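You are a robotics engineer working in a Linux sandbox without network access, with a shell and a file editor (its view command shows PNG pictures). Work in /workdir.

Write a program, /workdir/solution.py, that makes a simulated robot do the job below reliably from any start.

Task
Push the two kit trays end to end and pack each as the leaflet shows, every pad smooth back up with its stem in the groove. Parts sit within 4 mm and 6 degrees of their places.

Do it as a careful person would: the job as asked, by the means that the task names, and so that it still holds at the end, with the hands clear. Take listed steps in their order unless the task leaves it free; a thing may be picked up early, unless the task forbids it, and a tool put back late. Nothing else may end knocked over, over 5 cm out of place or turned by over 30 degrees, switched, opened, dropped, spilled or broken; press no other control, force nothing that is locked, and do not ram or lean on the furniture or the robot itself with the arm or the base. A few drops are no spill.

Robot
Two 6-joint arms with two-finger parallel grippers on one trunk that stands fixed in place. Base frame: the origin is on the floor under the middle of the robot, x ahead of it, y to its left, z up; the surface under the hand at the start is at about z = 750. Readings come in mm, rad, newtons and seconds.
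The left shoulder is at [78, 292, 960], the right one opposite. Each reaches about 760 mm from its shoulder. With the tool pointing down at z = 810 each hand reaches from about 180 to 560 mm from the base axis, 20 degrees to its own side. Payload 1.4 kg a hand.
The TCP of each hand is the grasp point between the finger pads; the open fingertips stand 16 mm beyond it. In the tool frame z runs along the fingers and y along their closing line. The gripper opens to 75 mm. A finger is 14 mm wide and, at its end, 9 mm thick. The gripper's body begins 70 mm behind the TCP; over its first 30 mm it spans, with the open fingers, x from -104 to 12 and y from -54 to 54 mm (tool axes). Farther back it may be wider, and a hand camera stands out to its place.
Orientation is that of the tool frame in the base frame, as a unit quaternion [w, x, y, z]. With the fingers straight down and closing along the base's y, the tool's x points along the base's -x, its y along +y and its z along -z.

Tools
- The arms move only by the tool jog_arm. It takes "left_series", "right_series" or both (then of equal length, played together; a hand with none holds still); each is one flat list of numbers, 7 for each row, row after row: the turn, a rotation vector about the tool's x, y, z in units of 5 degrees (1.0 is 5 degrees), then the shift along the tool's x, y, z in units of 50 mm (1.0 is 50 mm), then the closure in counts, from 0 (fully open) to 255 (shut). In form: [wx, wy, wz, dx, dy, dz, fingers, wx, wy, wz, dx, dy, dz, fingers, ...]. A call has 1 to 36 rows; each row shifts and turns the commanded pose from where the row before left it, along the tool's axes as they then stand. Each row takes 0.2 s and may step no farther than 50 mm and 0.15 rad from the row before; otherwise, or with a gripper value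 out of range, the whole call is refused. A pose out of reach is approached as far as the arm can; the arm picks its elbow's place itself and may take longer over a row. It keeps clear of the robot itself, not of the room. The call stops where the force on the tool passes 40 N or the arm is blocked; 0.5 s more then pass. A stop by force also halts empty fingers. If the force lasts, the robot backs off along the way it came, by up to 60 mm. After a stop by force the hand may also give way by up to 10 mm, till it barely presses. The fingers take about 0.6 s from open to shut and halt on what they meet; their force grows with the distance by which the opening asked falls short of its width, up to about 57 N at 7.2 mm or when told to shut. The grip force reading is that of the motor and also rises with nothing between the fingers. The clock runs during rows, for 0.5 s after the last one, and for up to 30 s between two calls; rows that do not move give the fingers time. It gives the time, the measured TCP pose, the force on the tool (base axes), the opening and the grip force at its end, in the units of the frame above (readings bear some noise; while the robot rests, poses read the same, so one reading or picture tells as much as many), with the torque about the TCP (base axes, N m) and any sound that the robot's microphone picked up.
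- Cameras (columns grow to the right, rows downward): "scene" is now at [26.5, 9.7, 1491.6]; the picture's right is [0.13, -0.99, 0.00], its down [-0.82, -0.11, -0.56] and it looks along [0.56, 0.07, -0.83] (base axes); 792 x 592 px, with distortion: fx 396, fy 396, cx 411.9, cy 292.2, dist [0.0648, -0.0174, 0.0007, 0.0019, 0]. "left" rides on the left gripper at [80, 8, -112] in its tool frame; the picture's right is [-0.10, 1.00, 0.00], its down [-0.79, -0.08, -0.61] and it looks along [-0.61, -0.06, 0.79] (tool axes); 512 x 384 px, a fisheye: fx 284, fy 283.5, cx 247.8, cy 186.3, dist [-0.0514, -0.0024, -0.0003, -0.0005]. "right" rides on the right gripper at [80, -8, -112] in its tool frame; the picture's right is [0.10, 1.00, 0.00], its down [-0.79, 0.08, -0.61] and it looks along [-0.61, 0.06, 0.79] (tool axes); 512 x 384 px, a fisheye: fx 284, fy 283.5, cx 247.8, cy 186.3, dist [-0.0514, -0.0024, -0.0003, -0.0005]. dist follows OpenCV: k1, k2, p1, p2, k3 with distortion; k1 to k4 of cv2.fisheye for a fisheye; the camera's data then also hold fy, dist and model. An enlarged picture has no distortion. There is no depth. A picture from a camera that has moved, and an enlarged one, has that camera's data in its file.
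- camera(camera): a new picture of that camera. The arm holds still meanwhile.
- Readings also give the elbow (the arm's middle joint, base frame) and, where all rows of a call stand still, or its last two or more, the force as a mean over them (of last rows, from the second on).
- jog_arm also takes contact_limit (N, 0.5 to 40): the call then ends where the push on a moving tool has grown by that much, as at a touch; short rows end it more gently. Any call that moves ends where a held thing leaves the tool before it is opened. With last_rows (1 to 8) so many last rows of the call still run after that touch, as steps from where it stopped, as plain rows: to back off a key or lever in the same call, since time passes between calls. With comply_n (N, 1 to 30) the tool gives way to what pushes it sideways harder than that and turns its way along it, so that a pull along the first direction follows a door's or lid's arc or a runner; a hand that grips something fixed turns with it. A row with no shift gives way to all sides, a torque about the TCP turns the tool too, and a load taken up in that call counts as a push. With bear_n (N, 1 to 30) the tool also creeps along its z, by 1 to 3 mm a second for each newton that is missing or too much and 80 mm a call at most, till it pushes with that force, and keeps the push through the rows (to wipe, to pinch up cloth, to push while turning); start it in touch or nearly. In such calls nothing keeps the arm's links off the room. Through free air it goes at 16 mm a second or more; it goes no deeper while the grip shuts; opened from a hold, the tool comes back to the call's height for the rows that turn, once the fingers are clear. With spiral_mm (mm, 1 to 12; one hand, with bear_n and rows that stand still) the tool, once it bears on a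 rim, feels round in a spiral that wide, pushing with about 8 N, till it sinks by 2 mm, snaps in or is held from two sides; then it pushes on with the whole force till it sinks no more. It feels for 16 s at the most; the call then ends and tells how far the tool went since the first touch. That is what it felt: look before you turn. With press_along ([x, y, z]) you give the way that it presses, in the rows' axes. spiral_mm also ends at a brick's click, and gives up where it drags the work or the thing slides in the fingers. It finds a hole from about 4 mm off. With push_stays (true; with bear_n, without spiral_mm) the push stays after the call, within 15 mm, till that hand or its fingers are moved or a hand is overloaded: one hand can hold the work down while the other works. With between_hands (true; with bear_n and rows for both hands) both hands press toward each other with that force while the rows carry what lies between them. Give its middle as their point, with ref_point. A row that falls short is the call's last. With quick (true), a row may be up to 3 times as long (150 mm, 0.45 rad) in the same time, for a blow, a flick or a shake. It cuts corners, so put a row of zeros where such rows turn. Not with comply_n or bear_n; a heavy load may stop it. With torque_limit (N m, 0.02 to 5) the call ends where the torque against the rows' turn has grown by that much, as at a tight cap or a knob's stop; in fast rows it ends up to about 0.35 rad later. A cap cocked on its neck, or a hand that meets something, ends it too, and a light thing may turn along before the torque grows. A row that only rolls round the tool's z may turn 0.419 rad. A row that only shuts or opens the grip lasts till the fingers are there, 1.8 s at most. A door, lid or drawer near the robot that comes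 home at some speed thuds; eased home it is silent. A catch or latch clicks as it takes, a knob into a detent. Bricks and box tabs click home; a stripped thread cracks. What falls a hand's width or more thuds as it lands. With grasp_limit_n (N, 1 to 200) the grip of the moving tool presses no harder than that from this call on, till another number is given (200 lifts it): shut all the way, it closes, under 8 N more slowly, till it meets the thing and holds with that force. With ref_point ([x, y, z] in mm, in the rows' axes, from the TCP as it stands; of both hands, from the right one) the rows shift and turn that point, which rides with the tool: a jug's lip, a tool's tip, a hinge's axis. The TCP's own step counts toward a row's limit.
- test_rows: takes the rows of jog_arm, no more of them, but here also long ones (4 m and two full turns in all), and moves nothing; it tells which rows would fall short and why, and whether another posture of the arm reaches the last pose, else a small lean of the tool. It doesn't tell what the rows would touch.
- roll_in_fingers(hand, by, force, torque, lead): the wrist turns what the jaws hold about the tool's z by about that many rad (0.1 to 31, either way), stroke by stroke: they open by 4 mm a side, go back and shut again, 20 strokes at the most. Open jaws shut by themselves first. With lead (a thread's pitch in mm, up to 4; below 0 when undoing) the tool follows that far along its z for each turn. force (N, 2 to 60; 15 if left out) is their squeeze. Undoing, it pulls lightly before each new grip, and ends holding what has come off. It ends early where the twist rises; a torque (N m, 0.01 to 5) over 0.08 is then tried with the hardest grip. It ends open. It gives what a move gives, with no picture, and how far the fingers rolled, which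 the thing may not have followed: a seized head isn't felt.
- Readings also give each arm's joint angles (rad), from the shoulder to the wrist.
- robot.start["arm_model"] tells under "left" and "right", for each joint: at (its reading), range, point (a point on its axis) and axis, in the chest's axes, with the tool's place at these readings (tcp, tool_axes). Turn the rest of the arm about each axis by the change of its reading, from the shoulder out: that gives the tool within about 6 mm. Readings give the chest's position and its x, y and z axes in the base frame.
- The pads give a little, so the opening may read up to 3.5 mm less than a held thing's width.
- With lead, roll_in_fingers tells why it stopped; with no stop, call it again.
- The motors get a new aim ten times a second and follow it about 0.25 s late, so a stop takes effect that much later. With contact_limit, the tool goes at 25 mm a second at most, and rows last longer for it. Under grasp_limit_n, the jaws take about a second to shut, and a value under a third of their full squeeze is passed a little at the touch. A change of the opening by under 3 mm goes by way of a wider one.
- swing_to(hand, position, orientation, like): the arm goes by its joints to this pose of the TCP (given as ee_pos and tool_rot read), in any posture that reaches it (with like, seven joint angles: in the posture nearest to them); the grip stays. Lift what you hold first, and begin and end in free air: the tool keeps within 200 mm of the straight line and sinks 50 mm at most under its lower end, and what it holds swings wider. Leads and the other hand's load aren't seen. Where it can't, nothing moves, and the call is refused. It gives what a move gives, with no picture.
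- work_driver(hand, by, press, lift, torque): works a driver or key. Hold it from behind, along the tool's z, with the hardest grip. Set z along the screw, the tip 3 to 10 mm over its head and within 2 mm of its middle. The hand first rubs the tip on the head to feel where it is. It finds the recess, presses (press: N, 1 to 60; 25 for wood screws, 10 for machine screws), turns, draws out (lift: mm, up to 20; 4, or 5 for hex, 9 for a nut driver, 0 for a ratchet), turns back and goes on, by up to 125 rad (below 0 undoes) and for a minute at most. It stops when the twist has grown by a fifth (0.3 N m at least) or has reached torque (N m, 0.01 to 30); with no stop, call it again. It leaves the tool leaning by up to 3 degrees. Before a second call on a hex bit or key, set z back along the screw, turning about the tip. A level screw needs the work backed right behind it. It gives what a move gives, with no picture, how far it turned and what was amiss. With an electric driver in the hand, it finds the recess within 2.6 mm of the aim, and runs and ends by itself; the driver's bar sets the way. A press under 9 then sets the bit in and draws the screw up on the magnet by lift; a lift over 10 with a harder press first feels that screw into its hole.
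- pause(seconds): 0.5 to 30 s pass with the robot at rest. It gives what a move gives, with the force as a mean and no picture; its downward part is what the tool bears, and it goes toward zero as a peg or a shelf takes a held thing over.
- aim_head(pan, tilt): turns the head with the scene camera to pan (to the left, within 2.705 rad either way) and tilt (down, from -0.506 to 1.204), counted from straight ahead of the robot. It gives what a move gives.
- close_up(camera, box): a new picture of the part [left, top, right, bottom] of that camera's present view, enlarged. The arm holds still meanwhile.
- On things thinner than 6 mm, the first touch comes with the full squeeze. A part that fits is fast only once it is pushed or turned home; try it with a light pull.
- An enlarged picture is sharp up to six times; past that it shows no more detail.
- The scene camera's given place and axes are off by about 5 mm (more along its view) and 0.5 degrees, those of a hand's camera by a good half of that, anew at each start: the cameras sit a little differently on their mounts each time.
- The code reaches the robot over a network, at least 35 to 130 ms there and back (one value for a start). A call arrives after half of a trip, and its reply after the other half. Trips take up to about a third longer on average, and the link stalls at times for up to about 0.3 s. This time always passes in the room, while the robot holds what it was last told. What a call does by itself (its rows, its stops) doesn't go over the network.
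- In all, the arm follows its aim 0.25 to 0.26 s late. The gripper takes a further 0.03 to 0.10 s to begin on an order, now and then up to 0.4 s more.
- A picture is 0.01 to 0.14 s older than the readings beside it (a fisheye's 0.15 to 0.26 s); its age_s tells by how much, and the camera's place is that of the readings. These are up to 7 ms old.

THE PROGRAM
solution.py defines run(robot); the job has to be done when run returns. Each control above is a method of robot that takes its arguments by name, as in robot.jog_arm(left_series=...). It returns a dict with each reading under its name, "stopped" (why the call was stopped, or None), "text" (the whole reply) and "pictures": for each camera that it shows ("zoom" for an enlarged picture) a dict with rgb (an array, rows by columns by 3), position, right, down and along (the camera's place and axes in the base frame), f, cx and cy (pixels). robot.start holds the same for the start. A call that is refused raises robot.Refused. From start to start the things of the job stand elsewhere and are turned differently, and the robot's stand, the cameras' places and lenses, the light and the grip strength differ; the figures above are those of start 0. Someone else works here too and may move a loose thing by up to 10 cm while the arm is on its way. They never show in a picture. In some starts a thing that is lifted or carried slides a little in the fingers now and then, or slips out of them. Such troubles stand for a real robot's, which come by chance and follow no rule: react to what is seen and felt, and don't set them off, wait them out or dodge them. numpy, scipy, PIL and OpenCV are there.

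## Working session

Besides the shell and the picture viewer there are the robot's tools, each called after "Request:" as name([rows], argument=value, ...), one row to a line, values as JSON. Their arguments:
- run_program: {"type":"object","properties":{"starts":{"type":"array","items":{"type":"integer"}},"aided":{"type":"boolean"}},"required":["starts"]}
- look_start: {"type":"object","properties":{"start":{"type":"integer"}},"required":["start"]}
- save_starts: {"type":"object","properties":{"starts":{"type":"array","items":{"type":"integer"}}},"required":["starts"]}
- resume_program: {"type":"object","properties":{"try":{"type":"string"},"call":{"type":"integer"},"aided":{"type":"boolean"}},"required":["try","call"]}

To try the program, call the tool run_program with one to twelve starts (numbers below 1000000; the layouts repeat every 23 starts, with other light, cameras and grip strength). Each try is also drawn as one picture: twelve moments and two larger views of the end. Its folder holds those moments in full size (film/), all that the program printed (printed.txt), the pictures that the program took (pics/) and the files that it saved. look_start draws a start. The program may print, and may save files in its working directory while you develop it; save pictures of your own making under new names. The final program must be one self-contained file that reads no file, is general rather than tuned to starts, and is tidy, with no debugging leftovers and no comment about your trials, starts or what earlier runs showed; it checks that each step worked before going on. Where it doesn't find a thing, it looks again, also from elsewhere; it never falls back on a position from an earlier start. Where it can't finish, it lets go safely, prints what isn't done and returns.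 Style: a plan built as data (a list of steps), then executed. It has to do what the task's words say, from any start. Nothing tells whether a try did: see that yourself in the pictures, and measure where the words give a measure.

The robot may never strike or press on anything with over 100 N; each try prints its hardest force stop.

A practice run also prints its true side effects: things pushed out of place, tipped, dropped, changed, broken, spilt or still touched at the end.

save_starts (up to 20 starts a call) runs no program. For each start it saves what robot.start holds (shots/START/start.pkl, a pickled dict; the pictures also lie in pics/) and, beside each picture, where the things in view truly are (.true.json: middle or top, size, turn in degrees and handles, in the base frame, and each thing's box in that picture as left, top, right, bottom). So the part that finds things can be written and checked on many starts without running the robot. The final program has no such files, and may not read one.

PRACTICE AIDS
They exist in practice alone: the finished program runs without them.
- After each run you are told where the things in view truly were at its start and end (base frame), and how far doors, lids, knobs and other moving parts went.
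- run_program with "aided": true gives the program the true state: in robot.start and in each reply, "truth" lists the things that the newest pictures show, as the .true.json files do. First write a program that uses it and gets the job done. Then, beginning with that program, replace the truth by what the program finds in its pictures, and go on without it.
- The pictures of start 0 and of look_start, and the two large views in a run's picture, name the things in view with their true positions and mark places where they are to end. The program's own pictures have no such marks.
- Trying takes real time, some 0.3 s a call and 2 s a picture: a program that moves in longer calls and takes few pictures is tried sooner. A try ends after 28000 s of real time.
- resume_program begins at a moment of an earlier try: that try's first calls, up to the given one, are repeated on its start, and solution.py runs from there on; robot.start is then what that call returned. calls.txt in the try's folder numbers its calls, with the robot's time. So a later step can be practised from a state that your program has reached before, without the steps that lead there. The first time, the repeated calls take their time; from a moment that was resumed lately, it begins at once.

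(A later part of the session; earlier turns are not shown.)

```bash
cd /workdir; cat src/70_parts.py src/90_plan.py
```

```text
# ---------------------------------------------------------------- packing the parts
# seat: a part's place in its tray; stops: the offsets from there through which it is brought in free air;
# touches: those that follow, where it may bear on the tray, the last being as near as the fingers get;
# rest: where on a tray it can lie for a new grip; holds: the ways to hold it, best first; leans: how far
# the hand may lean sideways as it takes it; width: of what is gripped; force: the squeeze; mass: in kg.

def holds(corner, tilts, rolls=(0,)):
    """Poses of the hand with the fingertips' lowest edge at a point of a part."""
    return [pose(corner) @ about("z", roll) @ about("y", -tilt) @ DOWN @ pose((-7, 0, -16)) for tilt in tilts for roll in rolls]


Stop = collections.namedtuple("Stop", "z x y pitch yaw", defaults=(0, 0, 0, 0))
Packing = collections.namedtuple("Packing", "seat stops touches rest holds leans width force mass")
PACKING = {
    "post": Packing(
        seat=pose((-10.6, 1.5, 53.3)) @ about("y", -3),
        stops=[Stop(100), Stop(68), Stop(34), Stop(7)], touches=[Stop(-2)], rest=None,
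        holds=holds((0.5, 44.9, 22), (38, 40, 35, 30)) + holds((-5, 44.9, 25), (38, 40, 42, 44)), leans=[0],
        width=24, force=200, mass=0.37),
    "link": Packing(
        seat=pose((44.7, -41, 74)),
        stops=[Stop(34), Stop(20)], touches=[Stop(11)], rest=pose((-48, -20, 100)),
        holds=holds((0, 0, 9.2), (15, 20, 25, 10, 30, 5, 35, 40, 45), (90, -90)), leans=[0],
        width=17, force=40, mass=0.05),
    "pad": Packing(
        seat=pose((14, -27.8, 95)),
        stops=[Stop(20, x=-2.5, pitch=4), Stop(9, x=-2.5, pitch=4)],
        touches=[Stop(7.5, x=2.5, pitch=4), Stop(3, x=2)], rest=None,
        holds=holds((-62.5, 0, 2.5), (30, 35, 40, 45, 50)) + holds((-65, 0, 2.5), (24, 18)), leans=[0],
        width=8.4, force=200, mass=0.08),
    "pouch": Packing(
        seat=pose((-27.3, -77, 84.5)) @ about("y", -11) @ pose((0, 0, -15)),
        stops=[Stop(45, x=1), Stop(30, x=1), Stop(10, x=1)], touches=[Stop(7, x=-5.5)], rest=None,
        holds=holds((22, 0, 23), (20, 25, 15)), leans=[0, 3, 6, 9, 12, 15, 18], width=6, force=15, mass=0.01),
    "cable": Packing(
        seat=pose((13, 88, 71)) @ about("y", 10.5),
        stops=[Stop(46), Stop(31)], touches=[Stop(26)], rest=pose((14, -27.8, 104.5)),
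        holds=holds((-3, 0.5, 3.5), (20, 25, 15, 30, 10, 35)), leans=[0, 4, 8], width=17, force=25, mass=0.02)}
NUDGES = [(0, 0, 0), (-1, -1.5, 0), (1, 1.5, 0), (1.5, -1.5, 0)]
Grip = collections.namedtuple("Grip", "room arm pick hold")
CARRYING = TABLE + 128


def opening(packing):
    return packing.width + 20


def offset(seat, stop):
    return moved(seat, (stop.x, stop.y, stop.z), (0, stop.pitch * DEG, stop.yaw * DEG))


def clearance(world, points, ignored):
    """The least distance from points to the things that lie about."""
    least = 50.0
    for thing in world.things:
        if thing is not ignored and not thing.holder:
            local = carry(inverse(world.place(thing)), points)
            local = local[np.linalg.norm(local - thing.shape.middle, axis=1) < 180]
            for planes in thing.shape.blockers if len(local) else ():
                least = min(least, (local @ planes[:, :3].T + planes[:, 3]).max(1).min())
    return least


def choose_grip(bench, part, source, goal):
    """The grip that leaves most room at both ends of a part's way; room below 0 means there is none."""
    packing, grips = PACKING[part.kind.name], []
    points = hand_points(opening(packing))
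    for arm, (rank, hold) in itertools.product(bench.arms, enumerate(packing.holds)):
        there = min(arm.spare(offset(goal, stop) @ hold) for stop in (packing.stops[0], packing.touches[-1]))
        corner = pose(carry(hold, (7, 0, 16)))
        outward = np.sign((source[:3, 3] - arm.chain.points[0]) @ source[:3, 1])
        for lean in packing.leans if there > 0 else ():
            pick = corner @ about("x", outward * lean) @ inverse(corner) @ hold
            here = min(arm.spare(raised(source @ pick, height)) for height in (0, 20))
            if here > 0:
                room = min(there - 3, here - 3, 2 * clearance(bench.world, carry(source @ pick, points), part))
                grips.append((min(room, 13) - 2 * rank / len(packing.holds) - 0.9 * lean, Grip(room, arm, pick, hold)))
    return max(grips, key=lambda each: each[0])[1] if grips else Grip(-1000, None, None, None)


def cross_over(bench, arm, goal, part=None):
    """Bring a hand to a pose by way of a height that clears the trays."""
    def aloft(frame):
        points = carry(inverse(arm.hand) @ bench.place(part), part.shape.bulk) if part else [(0, 0, 20)]
        return arm.within_reach(raised(frame, max(0, CARRYING - carry(frame, points)[:, 2].min())))

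    arm.move(aloft(arm.hand), aloft(goal), goal)


def pick_up(bench, part, grip):
    packing, arm, world = PACKING[part.kind.name], bench.use(grip.arm), bench.world

    def over(distance):
        frame = bench.place(part) @ grip.pick @ pose((0, 0, -distance))
        return arm.within_reach(frame) if distance else frame

    arm.closure = 255 * (1 - opening(packing) / 75)
    cross_over(bench, arm, over(95))
    bench.expect(arm, part)
    arm.move(over(32))
    bench.expect(arm, part)
    arm.settle(over(14), 2)
    arm.settle(over(0))
    arm.open(0, grasp_limit_n=packing.force)
    if abs(arm.gap - packing.width + 1) > 4:
        raise Trouble(f"{part.name} is not properly between the fingers ({arm.gap:.0f} mm)")
    slip = inverse(arm.hand) @ over(0)
    held = arm.hand @ pose((slip[0, 3], 0, slip[2, 3]), (0, to_six(slip)[4], 0)) @ inverse(grip.hold)
    world.put(part, held, sigmas((1.2, 1, 1.2), (1.5, 2.5, 1.5)), arm)
    arm.bear(Load(packing.mass, carry(part.frame, part.shape.middle)))
    arm.move(arm.within_reach(raised(arm.hand, 25)), pace=15)


def line_up(bench, part, tray):
    """See how a part sits in the fingers, and where it is over its tray."""
    arm = part.holder
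    if arm.gap < PACKING[part.kind.name].width - 5:
        raise Trouble(f"{part.name} slipped out of the fingers")
    bench.world.loosen(part, sigmas((1, 0.2, 1), (0.3, 2, 0.3)), inverse(part.frame))
    held, there = map(any, zip(bench.sight.look(arm, part, tray), bench.sight.look(None, part, tray)))
    if not held and part.shape is not POUCH:
        raise Trouble(f"{part.name} is not seen in the fingers")
    if not there:
        raise Trouble(f"{tray.name} is not where it was")


def put_down(bench, part, tray, seat, stops, touches):
    packing, arm, world = PACKING[part.kind.name], bench.use(part.holder), bench.world

    def over(stop, nudge=(0, 0, 0)):
        return bench.place(tray) @ pose(nudge) @ offset(seat, stop) @ inverse(bench.place(part)) @ arm.hand

    def lower(nudge):
        for stop in stops:
            if not arm.work_to(over(stop, nudge)):
                return False
        for stop in touches:
            arm.press(over(stop, nudge))
        return (arm.hand - over(touches[-1]))[2, 3] < 5

    cross_over(bench, arm, arm.within_reach(raised(over(stops[0]), 25)), part)
    line_up(bench, part, tray)
    for nudge in NUDGES:
        arm.settle(over(stops[0], nudge), 2)
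        line_up(bench, part, tray)
        if lower(nudge):
            break
    else:
        raise Trouble(f"{part.name} does not go down into its place")
    arm.bear(NO_LOAD)
    if packing.mass > 0.1:
        arm.move(over(touches[-1]), pace=6, free=False)
    arm.open(packing.width + 4)
    world.put(part, bench.place(tray) @ seat, sigmas(2.5, 4))
    arm.move(arm.within_reach(raised(arm.hand, 22)), pace=10)
    arm.closure = 0
    arm.move(arm.within_reach(raised(arm.hand, 60)))


def fetch(bench, kind, tray):
    """Take a loose part of a kind so that it can go into a tray, with a new grip on the way if need be."""
    packing, goal = PACKING[kind], bench.place(tray) @ PACKING[kind].seat
    loose = [part for part in bench.things[kind] if part not in bench.packed]
    grips = {part: choose_grip(bench, part, bench.place(part), goal) for part in loose}
    part = max(loose, key=lambda each: min(grips[each].room, 10) - 0.01 * np.linalg.norm((bench.place(each) - goal)[:3, 3]))
    grip = grips[part]
    if grip.room < 0 and packing.rest is not None:
        routes = [(choose_grip(bench, part, bench.place(part), bench.place(stand) @ packing.rest),
                   choose_grip(bench, part, bench.place(stand) @ packing.rest, goal), stand) for stand in bench.trays]
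        first, grip, stand = max(routes, key=lambda route: min(route[0].room, route[1].room))
        if min(first.room, grip.room) >= 0:
            pick_up(bench, part, first)
            put_down(bench, part, stand, packing.rest, [Stop(16), Stop(4)], [Stop(0)])
    if grip.room < 0:
        raise Trouble(f"there is no grip that takes {part.name} to {tray.name}")
    pick_up(bench, part, grip)
    return part


def pack(bench, kind, index):
    """Put one part of a kind into a tray."""
    packing, tray = PACKING[kind], bench.trays[index]
    part = next((part for part in bench.things[kind] if part.holder), None) or fetch(bench, kind, tray)
    arm = part.holder
    put_down(bench, part, tray, packing.seat, packing.stops, packing.touches)
    bench.packed[part] = tray
    bench.sight.look(arm, tray, part)

# ---------------------------------------------------------------- the plan

Step = collections.namedtuple("Step", "what action arguments")
PLAN = [Step("find everything", survey, ()),
        Step("turn the trays the same way round", turn_trays, ()),
        Step("push the trays end to end", join_trays, ())]
PLAN += [Step(f"pack a {kind} into the {side} tray", pack, (kind, index))
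         for kind in ("post", "link", "pad", "pouch", "cable") for index, side in ((1, "left"), (0, "right"))]


def recover(bench):
    """After trouble: get the hands clear, and see afresh where things are."""
    for arm in bench.arms:
        part = next((thing for thing in bench.world.things if thing.holder is arm and thing.kind), None)
        if part and arm.gap < PACKING[part.kind.name].width - 5:
            bench.world.drop(part)
            arm.bear(NO_LOAD)
            part = None
        if not part and not arm.parked and arm.closure > 254:
            arm.open(arm.gap + 6)
        arm.park()
    for things in bench.things.values():
        loose = [thing for thing in things if thing not in bench.packed and not thing.holder]
        if loose:
            bench.locate(*loose)


def perform(bench, step):
    """Try a step a few times; True if it worked."""
    for attempt in range(4):
        try:
            if attempt:
                recover(bench)
            step.action(bench, *step.arguments)
            return True
        except Trouble as trouble:
            print(f"{step.what}: {trouble}")
    return False


def run(robot):
    bench = Bench(robot)
    for step in PLAN:
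        if not perform(bench, step):
            print("not done:", step.what)
            break
    bench.use(None)
```

```bash
cd /workdir; cat src/50_sight.py src/55_bench.py src/60_trays.py
```

```text
# ---------------------------------------------------------------- finding things

Kind = collections.namedtuple("Kind", "name shape height spread region headings")
ANY_WAY = np.arange(-90, 90, 5)
KINDS = {kind.name: kind for kind in (
    Kind("tray", TRAY, TABLE, sigmas((20, 20, 0.3), (0.1, 0.1, 4)), ((260, 560), (-400, 320)), ANY_WAY),
    Kind("post", POST, 800.5, sigmas((20, 20, 1), (0.5, 3, 3)), ((480, 660), (-320, 280)), np.arange(-9, 10, 3)),
    Kind("pad", PAD, 784, sigmas((20, 20, 0.5), (0.4, 0.4, 4)), ((280, 640), (180, 560)), np.arange(-45, 46, 5)),
    Kind("link", LINK, 756, sigmas((20, 20, 0.4), (0.5, 1, 4)), ((240, 660), (-620, -260)), ANY_WAY),
    Kind("cable", CABLE, 756, sigmas((20, 20, 0.5), (2, 1, 4)), ((240, 660), (-620, -260)), np.arange(0, 360, 5)),
    Kind("pouch", POUCH, 756, sigmas((20, 20, 0.5), (3, 1, 4)), ((440, 680), (-620, -260)), np.arange(-108, -71, 3)))}


class Sight:
    """Takes pictures and keeps the world's beliefs up to date."""

    def __init__(self, robot, world, arms):
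        self.robot, self.world = robot, world
        self.lenses = {arm: View(robot.start["pictures"][arm.side], arm) for arm in arms}
        self.lenses[None] = View(robot.start["pictures"]["scene"])

    def turn_head(self, pan):
        self.robot.aim_head(pan=pan, tilt=1.0)
        self.lenses[None] = View(self.robot.camera(camera="scene")["pictures"]["scene"])

    def picture(self, arm, points):
        """A picture of these points from an arm's camera, or from the head's; None if they are out of view."""
        lens, camera = self.lenses[arm], arm.side if arm else "scene"
        seen = carry(inverse(self.world.eye(lens)), points)
        pixels = lens.pixels(seen[seen[:, 2] > 10])
        if not len(pixels):
            return None
        pad = max(12.0, (lens.size[0] / 6 - np.ptp(pixels, axis=0).max()) / 2)
        low, high = np.maximum(pixels.min(0) - pad, 0), np.minimum(pixels.max(0) + pad, lens.size - 1)
        if (high - low).min() < 20:
            return None
        if (high - low).max() > (0.4 if arm else 0.8) * lens.size[0]:
            view = View(self.robot.camera(camera=camera)["pictures"][camera], arm)
        else:
            box = [int(edge) for edge in (*low, *high)]
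            view = View(self.robot.close_up(camera=camera, box=box)["pictures"]["zoom"], arm)
        if arm:
            arm.reading = view.given @ inverse(arm.mount)
        return view

    def look(self, arm, *things):
        """Look at things; tells for each whether it is where it was believed to be, or None if hidden."""
        view = self.picture(arm, np.vstack([carry(self.world.place(thing), thing.shape.points) for thing in things]))
        return [view and self.world.observe(view, thing) for thing in things]

    def candidates(self, kind, arm, region, headings, count):
        """Poses, best first, at which something of a kind is seen."""
        world, reach = self.world, np.abs(kind.shape.points[:, :2]).max()
        view = self.picture(arm, block(*(np.add(span, (-reach, reach)) * 0.5 + np.array(span) * 0.5 for span in region),
                                       (TABLE, kind.height + kind.shape.points[:, 2].max())))
        if view is None:
            return []
        eye, found = world.eye(view), []
        others = world.around(view, None)
        for frame, score in search(view, eye, kind.shape, pose((0, 0, kind.height)), region, headings, 2 * count + 3):
            fit = register(view, kind.shape, inverse(eye) @ frame, np.diag(sigmas(3, (1, 1, 3)) ** 2), others)
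            if fit.share > kind.shape.share - 0.1 and fit.length > 2 * kind.shape.length - 30:
                found.append((score + fit.share, frame))
        return [frame for _, frame in sorted(found, key=lambda each: -each[0])]

    def admit(self, thing, frame, arm=None):
        """Check a candidate in a close picture, either way round, and take it on if it holds."""
        world, shape = self.world, thing.shape
        for other in world.things:
            if other.shape is shape and other is not thing and np.linalg.norm((world.place(other) - frame)[:3, 3]) < 20:
                return False
        view = self.picture(arm, carry(frame, shape.points * 1.15))
        if view is None:
            return False
        eye, others, fits = world.eye(view), world.around(view, thing), []
        for turn in (0, 180):
            start = inverse(eye) @ frame @ about("z", turn)
            fit = register(view, shape, start, np.diag(sigmas((4, 4, 2), (1, 1, 3)) ** 2), others)
            fits.append((fit.share + (facing(view, fit.pose) if shape is TRAY else 0), turn, fit))
        _, turn, fit = max(fits, key=lambda each: each[0])
        if fit.share < shape.share or fit.length < shape.length:
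            return False
        world.put(thing, frame @ about("z", turn), thing.kind.spread)
        world.learn(view, thing, fit)
        return True

    def find(self, things, arm=None, region=None, headings=None):
        """Search for things of one kind; returns those that were not found."""
        kind, missing = things[0].kind, list(things)
        for thing in things:
            self.world.drop(thing)
        headings = kind.headings if headings is None else headings
        for frame in self.candidates(kind, arm, region or kind.region, headings, len(things)):
            if missing and self.admit(missing[0], frame, arm):
                missing.pop(0)
        return missing


def facing(view, relative):
    """How much brighter a tray is on its ledges than where they would be were it turned round."""
    ledges = np.vstack([block(np.arange(-58, -38, 4), np.r_[-60:-38:4, -16:22:4], [100]),
                        block(np.arange(17, 32, 4), np.r_[-72:-48:4], [95])])
    here, opposite = (sample(view.tone("pulp"), view.pixels(carry(relative, ledges * (sign, sign, 1)))[None]).mean()
                      for sign in (1, -1))
    return 3 * (here - opposite) / (here + opposite)

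# ---------------------------------------------------------------- the bench

class Bench:
    """The robot and the things before it. Trays count from the right."""

    def __init__(self, robot):
        self.world = World()
        self.right, self.left = self.arms = [Arm(robot, self.world, side) for side in ("right", "left")]
        self.sight = Sight(robot, self.world, self.arms)
        self.things = {name: [Thing(f"{name} {number}", kind.shape, kind) for number in (1, 2)]
                       for name, kind in KINDS.items()}
        self.trays, self.packed, self.row = self.things["tray"], {}, None

    def place(self, thing):
        return self.world.place(thing)

    def use(self, arm):
        """Clear the way for one arm, or for the head's view alone."""
        for other in self.arms:
            if other is not arm:
                other.park()
        return arm

    def nearer_arm(self, point):
        return self.left if point[1] > 0 else self.right

    def expect(self, arm, thing):
        """A thing has to be where it is believed to be, as the head or this hand sees it."""
        seen, = self.sight.look(arm, thing)
        if not seen:
            raise Trouble(f"{thing.name} is not where it was")

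    def track(self, arm, thing):
        """Follow a thing that the hand is moving, with whichever camera sees it."""
        if not self.sight.look(None, thing)[0]:
            self.expect(arm, thing)

    def locate(self, *things):
        """Make sure where things of one kind are: look where they were, else search."""
        for attempt in range(2):
            known = [thing for thing in things if thing.frame is not None]
            seen = dict(zip(known, self.sight.look(None, *known))) if known else {}
            lost = [thing for thing in things if not seen.get(thing)]
            if not lost:
                return
            if all(arm.parked for arm in self.arms):
                break
            self.use(None)
        lost = self.sight.find(lost)
        if lost:
            raise Trouble(f"{lost[0].name} was not found")


def survey(bench):
    """Find everything, then learn how each arm truly stands from its own camera."""
    bench.use(None)
    bench.sight.turn_head(0.0)
    for things in bench.things.values():
        bench.locate(*things)
    bench.trays.sort(key=lambda tray: bench.place(tray)[1, 3])
    for arm, tray, outward in zip(bench.arms, bench.trays, (-1, 1)):
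        bench.use(arm)
        x, y = bench.place(tray)[:2, 3]
        for roll, tilt in ((0, 10), (50, 10), (0, 40)):
            over = flat(x, y, TABLE + 103, roll * outward) @ about("y", -tilt) @ DOWN @ pose((0, 0, -150))
            arm.move(arm.within_reach(over))
            bench.sight.look(arm, arm.fingers, *sorted(bench.trays, key=lambda other: other is not tray))

# ---------------------------------------------------------------- pushing the trays

PITCH = 236.2
GYRATION = 90.0
SLACK = 20.0
Spot = collections.namedtuple("Spot", "point way")
SIDES = [Spot(np.array([-73.5 * sign, y, 106]), np.array([sign, 0, 0])) for sign in (1, -1) for y in (-85, 0, 85)]
ENDS = [Spot(np.array([0, -117.5 * sign, 106]), np.array([0, sign, 0])) for sign in (1, -1)]
INNER_ENDS = [Spot(np.array([0, 105 * sign, 106]), np.array([0, sign, 0])) for sign in (1, -1)]
WEDGE = pose((-3.2, 0, 0)) @ about("y", -25) @ DOWN
WEDGE_HALF = 9.0


def shortfall(spot, now, goal):
    """How far a spot of a tray still has to go along its way."""
    return (carry(goal, spot.point) - carry(now, spot.point)) @ now[:3, :3] @ spot.way


def leverage(spot):
    return np.cross(spot.point, spot.way)[2] / GYRATION


def push(bench, tray, goal, spot):
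    """Push one spot of a tray with the shut fingers, until it has come far enough."""
    def behind(distance):
        now = bench.place(tray)
        point = carry(now, spot.point - spot.way * (WEDGE_HALF + distance))
        return flat(*point, wrapped(4 * heading(now)) / 4) @ WEDGE

    arm = bench.use(bench.nearer_arm(bench.place(tray)[:3, 3]))
    arm.closure = 255
    arm.move(raised(behind(9), 55))
    bench.expect(arm, tray)
    start, way = behind(9), bench.place(tray)[:3, :3] @ spot.way
    arm.settle(raised(start, 28), 2)
    arm.settle(start, 2)
    for stroke in range(8):
        now = bench.place(tray)
        needed = min(shortfall(spot, now, goal), 70)
        if needed < 0.6:
            break
        free = difference(behind(0), arm.hand)[:3] @ way
        gone = difference(arm.hand, start)[:3] @ way
        arm.move(moved(start, way * (gone + needed + max(free - 2, 0))), pace=15)
        slid = max(difference(arm.hand, start)[:3] @ way - gone - free, 0) / (1 + leverage(spot) ** 2)
        bench.world.shift(tray, moved(now, way * slid, (0, 0, slid * leverage(spot) / GYRATION)),
                          sigmas((2 + slid / 10, 2 + slid / 10, 0), (0, 0, 1 + slid / 15)))
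        bench.track(arm, tray)
    back = moved(arm.hand, -5 * way)
    arm.move(back, raised(back, 55), pace=20)


def slide(bench, tray, goal, within):
    """Push a tray to a pose, each time at the spot that helps most; goal gives that pose."""
    for _ in range(14):
        bench.locate(*bench.trays)
        now, aim = bench.place(tray), goal()
        spots = SIDES + (ENDS if tray in bench.packed.values() else INNER_ENDS)
        spot = max(spots, key=lambda each: shortfall(each, now, aim) / math.hypot(1, leverage(each)))
        if max(shortfall(each, now, aim) for each in spots) < within:
            return
        push(bench, tray, aim, spot)
    raise Trouble(f"{tray.name} does not come to its place")


def spin(bench, tray):
    """Turn a tray on the spot as far as the wrist goes, with the open fingers loose in its trough."""
    def in_trough(turn, flip):
        return start @ about("z", turn) @ flat(-10, -21.7, 100, flip) @ WEDGE

    def within_reach(flip):
        turns = np.linspace(0, -heading(start) - math.copysign(SLACK, heading(start)), 20)
        return list(itertools.takewhile(lambda turn: arm.spare(in_trough(turn, flip)) > 20, turns))

    start = bench.place(tray)
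    arm = bench.use(bench.nearer_arm(start[:3, 3]))
    flip = max((0, 180), key=lambda each: len(within_reach(each)))
    whole = within_reach(flip)[-1]
    arm.closure = 255 * (1 - 62 / 75)
    arm.move(raised(in_trough(0, flip), 65))
    bench.expect(arm, tray)
    start = bench.place(tray)
    arm.settle(raised(in_trough(0, flip), 32), 2)
    arm.move(in_trough(0, flip), pace=15, free=False)
    turns = np.linspace(0, whole, math.ceil(abs(whole) / 35) + 1)
    for last, turn in zip(turns, turns[1:]):
        arm.move(in_trough((last + turn) / 2, flip), in_trough(turn, flip), pace=30)
        bench.world.shift(tray, start @ about("z", turn - math.copysign(SLACK, whole)), sigmas((6, 6, 0), (0, 0, 4)))
        bench.track(arm, tray)
    loose = in_trough(wrapped(heading(bench.place(tray)) - heading(start)), flip)
    arm.move(loose, raised(loose, 65), pace=20)


def lay_out_row(bench):
    """Where the trays are to meet: in reach of both arms, and clear of the parts."""
    def span(*kinds):
        return np.concatenate([carry(bench.place(thing), thing.shape.points)[:, 1]
                               for kind in kinds for thing in bench.things[kind]])

    posts = max(bench.place(post)[0, 3] for post in bench.things["post"])
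    x, y = bench.place(bench.trays[1])[:2, 3]
    middle = np.clip(np.clip(y - PITCH / 2, -10, 30), span("link", "cable").max() + PITCH + 20,
                     span("pad").min() - PITCH - 20)
    return np.clip(x, posts - 190, posts - 174), middle, posts - 190


def turn_trays(bench):
    """Bring the grooves of both trays to the robot's side."""
    bench.locate(*bench.trays)
    bench.row = bench.row or lay_out_row(bench)
    for tray, other, outward in zip(bench.trays, bench.trays[::-1], (-1, 1)):
        for _ in range(4):
            now = bench.place(tray)
            if abs(heading(now)) < 25:
                break
            y = outward * max(outward * now[1, 3], outward * bench.place(other)[1, 3] + 268)
            slide(bench, tray, lambda: flat(bench.row[2], y, TABLE, heading(now)), 5)
            spin(bench, tray)
        else:
            raise Trouble(f"{tray.name} does not turn round")


def beside(bench, tray, gap=0.0):
    """Where a tray belongs, end to end with the other one."""
    index = bench.trays.index(tray)
    other = bench.place(bench.trays[1 - index])
    return flat(*other[:3, 3], heading(other)) @ pose((0, (PITCH + gap) * (2 * index - 1), 0))


def join_trays(bench):
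    """Push one tray to its place in the row, then the other up to it."""
    bench.locate(*bench.trays)
    x, middle, _ = bench.row
    goals = [flat(x, middle + side * PITCH / 2, TABLE, 0) for side in (-1, 1)]
    first = 0 if bench.place(bench.trays[0])[1, 3] > goals[0][1, 3] else 1
    second = bench.trays[1 - first]
    slide(bench, bench.trays[first], lambda: goals[first], 6)
    if np.abs(difference(beside(bench, second), bench.place(second))[:2]).max() > 15:
        slide(bench, second, lambda: beside(bench, second, 10), 5)
    slide(bench, second, lambda: beside(bench, second), 1.4)
```

```bash
cd /workdir; cat src/10_geometry.py src/20_shapes.py
```

```text
import collections
import copy
import functools
import itertools
import math

import cv2
import numpy as np
from scipy.spatial import ConvexHull

DEG = math.pi / 180
TABLE = 750.0


# ---------------------------------------------------------------- poses

def pose(shift=(0, 0, 0), turn=(0, 0, 0)):
    """A 4 x 4 pose from a shift (mm) and a rotation vector (rad)."""
    out = np.eye(4)
    out[:3, :3] = cv2.Rodrigues(np.array(turn, float))[0]
    out[:3, 3] = shift
    return out


def about(axis, degrees):
    return pose(turn=np.eye(3)["xyz".index(axis)] * degrees * DEG)


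def inverse(frame):
    out = np.eye(4)
    out[:3, :3] = frame[:3, :3].T
    out[:3, 3] = -frame[:3, :3].T @ frame[:3, 3]
    return out


def from_six(six):
    return pose(six[:3], six[3:])


def to_six(frame):
    """The shift and the rotation vector of a pose."""
    turn = frame[:3, :3]
    sine = np.array([turn[2, 1] - turn[1, 2], turn[0, 2] - turn[2, 0], turn[1, 0] - turn[0, 1]]) / 2
    size, cosine = np.linalg.norm(sine), (np.trace(turn) - 1) / 2
    if size < 1e-4:
        return np.r_[frame[:3, 3], sine if cosine > 0 else cv2.Rodrigues(turn)[0].ravel()]
    return np.r_[frame[:3, 3], sine * math.atan2(size, cosine) / size]


def difference(goal, now):
    """The shift and the turn, in base axes, that lead from one pose to another."""
    return np.r_[goal[:3, 3] - now[:3, 3], to_six(goal @ inverse(now))[3:]]


def moved(frame, shift=(0, 0, 0), turn=(0, 0, 0)):
    """A pose shifted along the base axes and turned about its own origin."""
    out = pose(turn=turn) @ frame
    out[:3, 3] = frame[:3, 3] + shift
    return out


def carry(frame, points):
    return np.asarray(points, float) @ frame[:3, :3].T + frame[:3, 3]


def flat(x, y, z, degrees):
    return pose((x, y, z), (0, 0, degrees * DEG))


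def heading(frame):
    """Where a pose's x axis points, in degrees."""
    return math.degrees(math.atan2(frame[1, 0] - frame[0, 1], frame[0, 0] + frame[1, 1]))


def wrapped(degrees):
    return (degrees + 180) % 360 - 180


def frame_of(axes, position):
    """A pose from three measured axes (rows) and a position."""
    left, _, right = np.linalg.svd(np.array(axes, float).T)
    out = pose(position)
    out[:3, :3] = left @ right
    return out


def quaternion_pose(position, quaternion):
    w, vector = quaternion[0], np.array(quaternion[1:], float)
    size = np.linalg.norm(vector) + 1e-12
    return pose(position, vector / size * 2 * math.atan2(size, w))


def sigmas(shift, degrees):
    """Six standard deviations from shifts in mm and turns in degrees."""
    return np.r_[np.broadcast_to(shift, 3), np.broadcast_to(degrees, 3) * DEG]


# ---------------------------------------------------------------- kinematics

Load = collections.namedtuple("Load", "mass centre")
NO_LOAD = Load(0.0, (0, 0, 0))


class Chain:
    """The six joints of one arm."""

    JOINTS = [0, 1, 3, 4, 5, 6]

    def __init__(self, start, side):
        model = start["arm_model"][side]
        chest = frame_of(start["chest axes"], start["chest position"])
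        self.rest = np.array(model["at"])[self.JOINTS]
        self.range = np.array(model["range"])[self.JOINTS]
        self.points = carry(chest, np.array(model["point"])[self.JOINTS])
        self.axes = np.array(model["axis"])[self.JOINTS] @ chest[:3, :3].T
        self.axes /= np.linalg.norm(self.axes, axis=1, keepdims=True)
        self.tool = chest @ frame_of(model["tool_axes"], model["tcp"])
        self.twists = np.zeros((6, 4, 4))
        self.twists[:, :3, :3] = np.cross(np.eye(3), self.axes[:, None])
        self.twists[:, :3, 3] = np.cross(self.points, self.axes)

    def links(self, angles):
        """The tool's pose, and a point on and the direction of each joint's axis."""
        turn = (angles - self.rest)[:, None, None]
        steps = np.eye(4) + np.sin(turn) * self.twists + (1 - np.cos(turn)) * (self.twists @ self.twists)
        frames = np.array(list(itertools.accumulate(steps, np.matmul)))
        points, axes = (np.einsum("nij,nj->ni", frames[:, :3, :3], each) for each in (self.points, self.axes))
        return frames[-1] @ self.tool, points + frames[:, :3, 3], axes

    def forward(self, angles):
        return self.links(angles)[0]

    def jacobian(self, goal):
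        """How the tool shifts and turns with each joint, at a pose."""
        tool, points, axes = self.links(self.posture(goal)[0])
        return np.vstack([np.cross(axes, tool[:3, 3] - points).T, axes.T])

    def weight(self, angles, load, own=True):
        """The rough torque of gravity (N m) on each joint from a load, and from the arm's own mass."""
        tool, points, axes = self.links(angles)
        masses = [(load.mass, carry(tool, load.centre), 6)]
        if own:
            masses += [(0.9, (points[1] + points[2]) / 2, 2), (0.9, (points[2] + points[3]) / 2, 3),
                       (0.4, points[3], 3), (0.4, points[4], 4), (0.9, carry(tool, (-35, 0, -100)), 6)]
        torque = np.zeros(6)
        for mass, centre, joints in masses:
            lever = centre - points[:joints]
            torque[:joints] += mass * 9.81e-3 * (lever[:, 0] * axes[:joints, 1] - lever[:, 1] * axes[:joints, 0])
        return torque

    def posture(self, goal):
        """Joint angles with the elbow up for a pose, and the reach (mm) that is left to spare."""
        wrist, pointing = carry(goal, (-44, 0, -166)) - self.points[0], goal[:3, 2]
        swing = math.atan2(wrist[1], wrist[0])
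        outward, sideways = carry(about("z", -swing / DEG), pointing)[:2]
        pitch = math.atan2(outward, -pointing[2])
        reach = math.hypot(wrist[0], wrist[1]) - 20 - 74 * math.sin(pitch)
        rise = wrist[2] - 41 + 74 * math.cos(pitch)
        span = math.hypot(reach, rise)
        bend = math.acos(np.clip((264 ** 2 + 252.2 ** 2 - span ** 2) / (2 * 264 * 252.2), -1, 1))
        upper = math.atan2(reach, rise) - math.asin(252.2 * math.sin(bend) / min(span, 516.2))
        lower = upper + math.pi - bend
        mirror = np.sign(self.axes[0, 2])
        angles = np.array([mirror * swing, upper, math.pi + 0.24 - bend, math.pi - 0.24 - pitch - lower,
                           math.pi / 2 - mirror * math.asin(sideways), 0.0])
        tool, _, axes = self.links(angles)
        angles[5] = heading(inverse(tool) @ goal) * DEG * np.sign(axes[5] @ tool[:3, 2])
        to_stops = np.minimum(angles - self.range[:, 0], self.range[:, 1] - angles).min()
        return angles, min(516 - span, 200 * to_stops)

# ---------------------------------------------------------------- shapes
# Each shape is a set of convex solids. A tray's frame lies under its middle, x away from the
# groove's side and y towards the cable's end; a part's axes are those of its tray when packed.

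def block(xs, ys, zs):
    return np.array([(x, y, z) for x in xs for y in ys for z in zs], float)


def slab(half_x, half_y, radius, levels, centre=(0, 0)):
    """An upright solid with rounded corners; levels are (height, inset) pairs."""
    angles = np.arange(32) * math.pi / 16 + math.pi / 32
    ring = np.c_[np.cos(angles), np.sin(angles)]
    core = np.sign(ring) * (half_x - radius, half_y - radius) + centre
    return np.vstack([np.c_[core + ring * (radius - inset), np.full(32, z)] for z, inset in levels])


def peg(centre, radius, low, high):
    return slab(radius, radius, radius, [(low, 0), (high, 0)], centre)


def axle(levels):
    """A round solid along y; levels are (y, radius) pairs."""
    angles = np.arange(48) * math.pi / 24
    return np.vstack([np.c_[r * np.cos(angles), np.full(48, y), r * np.sin(angles)] for y, r in levels])


def prism(profile, ys):
    return np.array([(x, y, z) for x, z in profile for y in ys], float)


def sheet(plan, zs):
    return np.array([(x, y, z) for x, y in plan for z in zs], float)


def planes_of(solid):
    return np.unique(ConvexHull(solid).equations.round(3), axis=0)


class Shape:
    """tone: its colour; step: the spacing of outline points; rough: how far (mm) the real outline
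    strays; share and length: how much of the outline must be found; drawn: how many of the
    solids give an outline; marks: solids of the opposite tone; walls: what hides other things,
    where not the solids themselves."""

    def __init__(self, solids, tone, step=2.0, rough=0.15, share=0.5, length=60, drawn=None, marks=(), walls=None):
        self.plain, solids = len(solids), [*solids, *marks]
        self.solids, self.tone, self.step, self.rough = solids, tone, step, rough
        self.share, self.length, self.drawn = share, length, drawn
        self.planes = [planes_of(solid) for solid in solids]
        self.blockers = [planes_of(solid) for solid in walls] if walls else self.planes
        self.points, self.bulk = np.vstack(solids), np.vstack(walls or solids)
        self.middle = (self.points.min(0) + self.points.max(0)) / 2


TRAY = Shape(
    [slab(73.5, 117.5, 10.5, [(97, 0), (100, 0), (101.5, 0.4), (102.6, 1.5), (103, 3)])], "pulp",
    step=4.0, rough=0.25, share=0.65, length=160,
    walls=[block((-73, 73), (107, 117), (97, 103)), block((-73, 73), (-117, -106), (97, 103)),
           block((-73, -63), (-117, 117), (97, 103)), block((64, 73), (-117, 117), (97, 103)),
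           block((-66, 66), (106, 109), (30, 100)), block((-66, 66), (-108, -105), (0, 100)),
           block((-66, -63), (-108, 108), (30, 100)), block((-66, -33), (-66, 28), (30, 100)),
           block((-66, -33), (70, 85), (30, 100)), block((12, 34), (-4, 28), (30, 96)),
           block((12, 34), (-80, -44), (30, 96)), block((12, 66), (-80, 28), (30, 69)),
           block((34, 66), (17, 30), (30, 100)), block((57, 66), (-80, -14), (30, 94)),
           block((34, 66), (28, 71), (30, 87)), block((12, 66), (69, 107), (30, 60))])
BOARD = Shape([block((-150, 150), (-65, 65), (2, 6))], "grey", step=4.0, length=160)
POST = Shape([axle([(-99.5, 38.6), (-97.3, 43.8), (-94.5, 46), (-89, 43.8), (-86.9, 38.6)]),
              axle([(-90, 19.1), (97, 19.1), (99.5, 18)]),
              np.vstack([axle([(32.9, 40), (56.8, 40)]) + (-0.3, 0, 1.1), prism([(37, 43.1)], (32.9, 56.8))]),
              peg((54.1, 44.9), 10.9, 34.9, 42.9), block((33, 54.1), (34, 55.8), (34.9, 40.9))],
             "dark", step=3.0, rough=0.3)
LINK = Shape([block((-8.7, 8.7), (-37.5, 40), (0, 14.2)), peg((0, 44.3), 10.7, 0, 16), peg((0, -45.3), 9.3, 0, 14)],
             "steel", rough=0.3, share=0.7)
PAD = Shape([slab(50.9, 43, 11.5, [(0, 1.7), (1.7, 0), (6.4, 0), (7.9, 1.5)]), block((-63, -49), (-4.2, 4.2), (1, 7.4))],
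            "dark", step=3.0, share=0.65)
CABLE = Shape(
    [sheet([(-41.5, -4.1), (-41.3, 5.7), (-27.7, 12.9), (-21.5, 13.7), (2, 6), (2, -2.4), (-20.4, -9.1), (-29.6, -9.3),
            (-37.7, -6.8)], (-1.5, 9)),
     sheet([(2, 6.8), (24.2, 13.2), (34.6, 11.5), (41.5, 8.5), (45.2, 3.7), (44.5, -2.6), (34.6, -8.1), (24.9, -9.1),
            (2, -3)], (-1.5, 8)),
     carry(flat(15, 0, 0, -8.4), block((-1.4, 20.5), (-7.2, 7.1), (7, 16.3))), block((-35.6, -20), (-1.5, 6.8), (7, 15.2))],
    "dark", rough=0.4, share=0.5, length=50,
    marks=[carry(flat(15, 0, 0, -8.4), block((20.5, 32), (-5.3, 4.8), (11.8, 16.1))),
           block((-41.9, -35.6), (-1, 5.7), (14, 15.3)),
           sheet([(0.1, 4.2), (2.6, 4.7), (3.5, -1.6), (2.7, -6), (-0.2, -6), (-1.4, 1.3)], (9.5, 11)),
           sheet([(3.7, -2), (-3.7, -12.4), (-5.2, -11.6), (0.6, 1.5)], (11.8, 13.2))])
CREST = [(-27.5, 0.2, -0.8), (-22.3, 0.7, -2.2), (-18.8, 0, -3.5), (-14, 1.3, -1.7), (-8.6, 2, -1.2), (-4, 0.2, -3),
         (-2, 0.8, -2.6), (0.7, 0.6, -2.2), (4.5, 0.3, -3), (11, 1.7, -2.2), (16, 0.3, -3.2), (20.3, 1.8, -2.5),
         (24.8, 0.2, -2.8), (28.7, 0.8, 0)]
POUCH = Shape([sheet([(x - 0.7, y + 0.8) for x, *ys in pair for y in ys], (29, 29.2)) for pair in zip(CREST, CREST[1:])],
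              "grey", step=1.0, rough=0.3, share=0.5, length=40, walls=[block((-33, 33), (-2.5, 2.5), (0, 29))])
LIMB = Shape([peg((0, 0), 42, -30, 290)[::4]], "any")
CAMERA = Shape([block((10, 95), (-16, 16), (-125, -88))], "any")
FINGER = [(16, 6.2, -5.1, 0.4, 3.0), (12, 6.5, -9.3, 0.5, 3.5), (0, 7, -17, 0, 5.2), (-12, 7.3, -27, 0.5, 7.0),
          (-25, 7.5, -39.5, 1.4, 12.1), (-38, 7.5, -54, 2.9, 17.5), (-50, 7.5, -78, 4, 22.5), (-64, 8, -100, 4, 25)]


@functools.lru_cache(None)
def hand_shape(gap):
    """The gripper in the tool's frame; FINGER gives z, both edges' x, and the inner and outer y."""
    levels = [np.array([(front, inner, z), (front, outer, z), (back, inner, z), (back, 0.8 * outer, z)])
              + (0, gap / 2, 0) for z, front, back, inner, outer in FINGER]
    pieces = [np.vstack(pair) * (1, side, 1) for pair in zip(levels, levels[1:]) for side in (1, -1)]
    body = [block((-104, 10), (-50, 50), (-85, -64)), peg((-44, 0), 36, -250, -85)[::4]]
    walls = [np.vstack(pieces[first:last:2]) for first, last in ((0, 6), (1, 6), (6, 14), (7, 14))]
    return Shape(pieces + body, "dark", share=0.7, length=150, drawn=10, walls=walls + body)


def hand_points(gap):
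    """Points all over what the gripper and its camera can touch with, in the tool's frame."""
    def filled(*spans):
        return block(*(np.linspace(low, high, int(abs(high - low) / 9) + 2) for low, high in spans))

    fingers = [filled((back, 7), (side * gap / 2, side * (gap / 2 + thick)), zs) for side in (1, -1)
               for zs, back, thick in (((3, -8), -33, 8.5), ((-8, -16), -34, 14.5), ((-16, -32), -53, 16.5),
                                       ((-32, -50), -75, 22.5), ((-50, -70), -100, 27))]
    return np.vstack(fingers + [filled((-104, 12), (-54, 54), (-70, -75)), filled((68, 92), (-20, 20), (-100, -124)),
                                filled((12, 66), (-12, 12), (-100, -105))])
```

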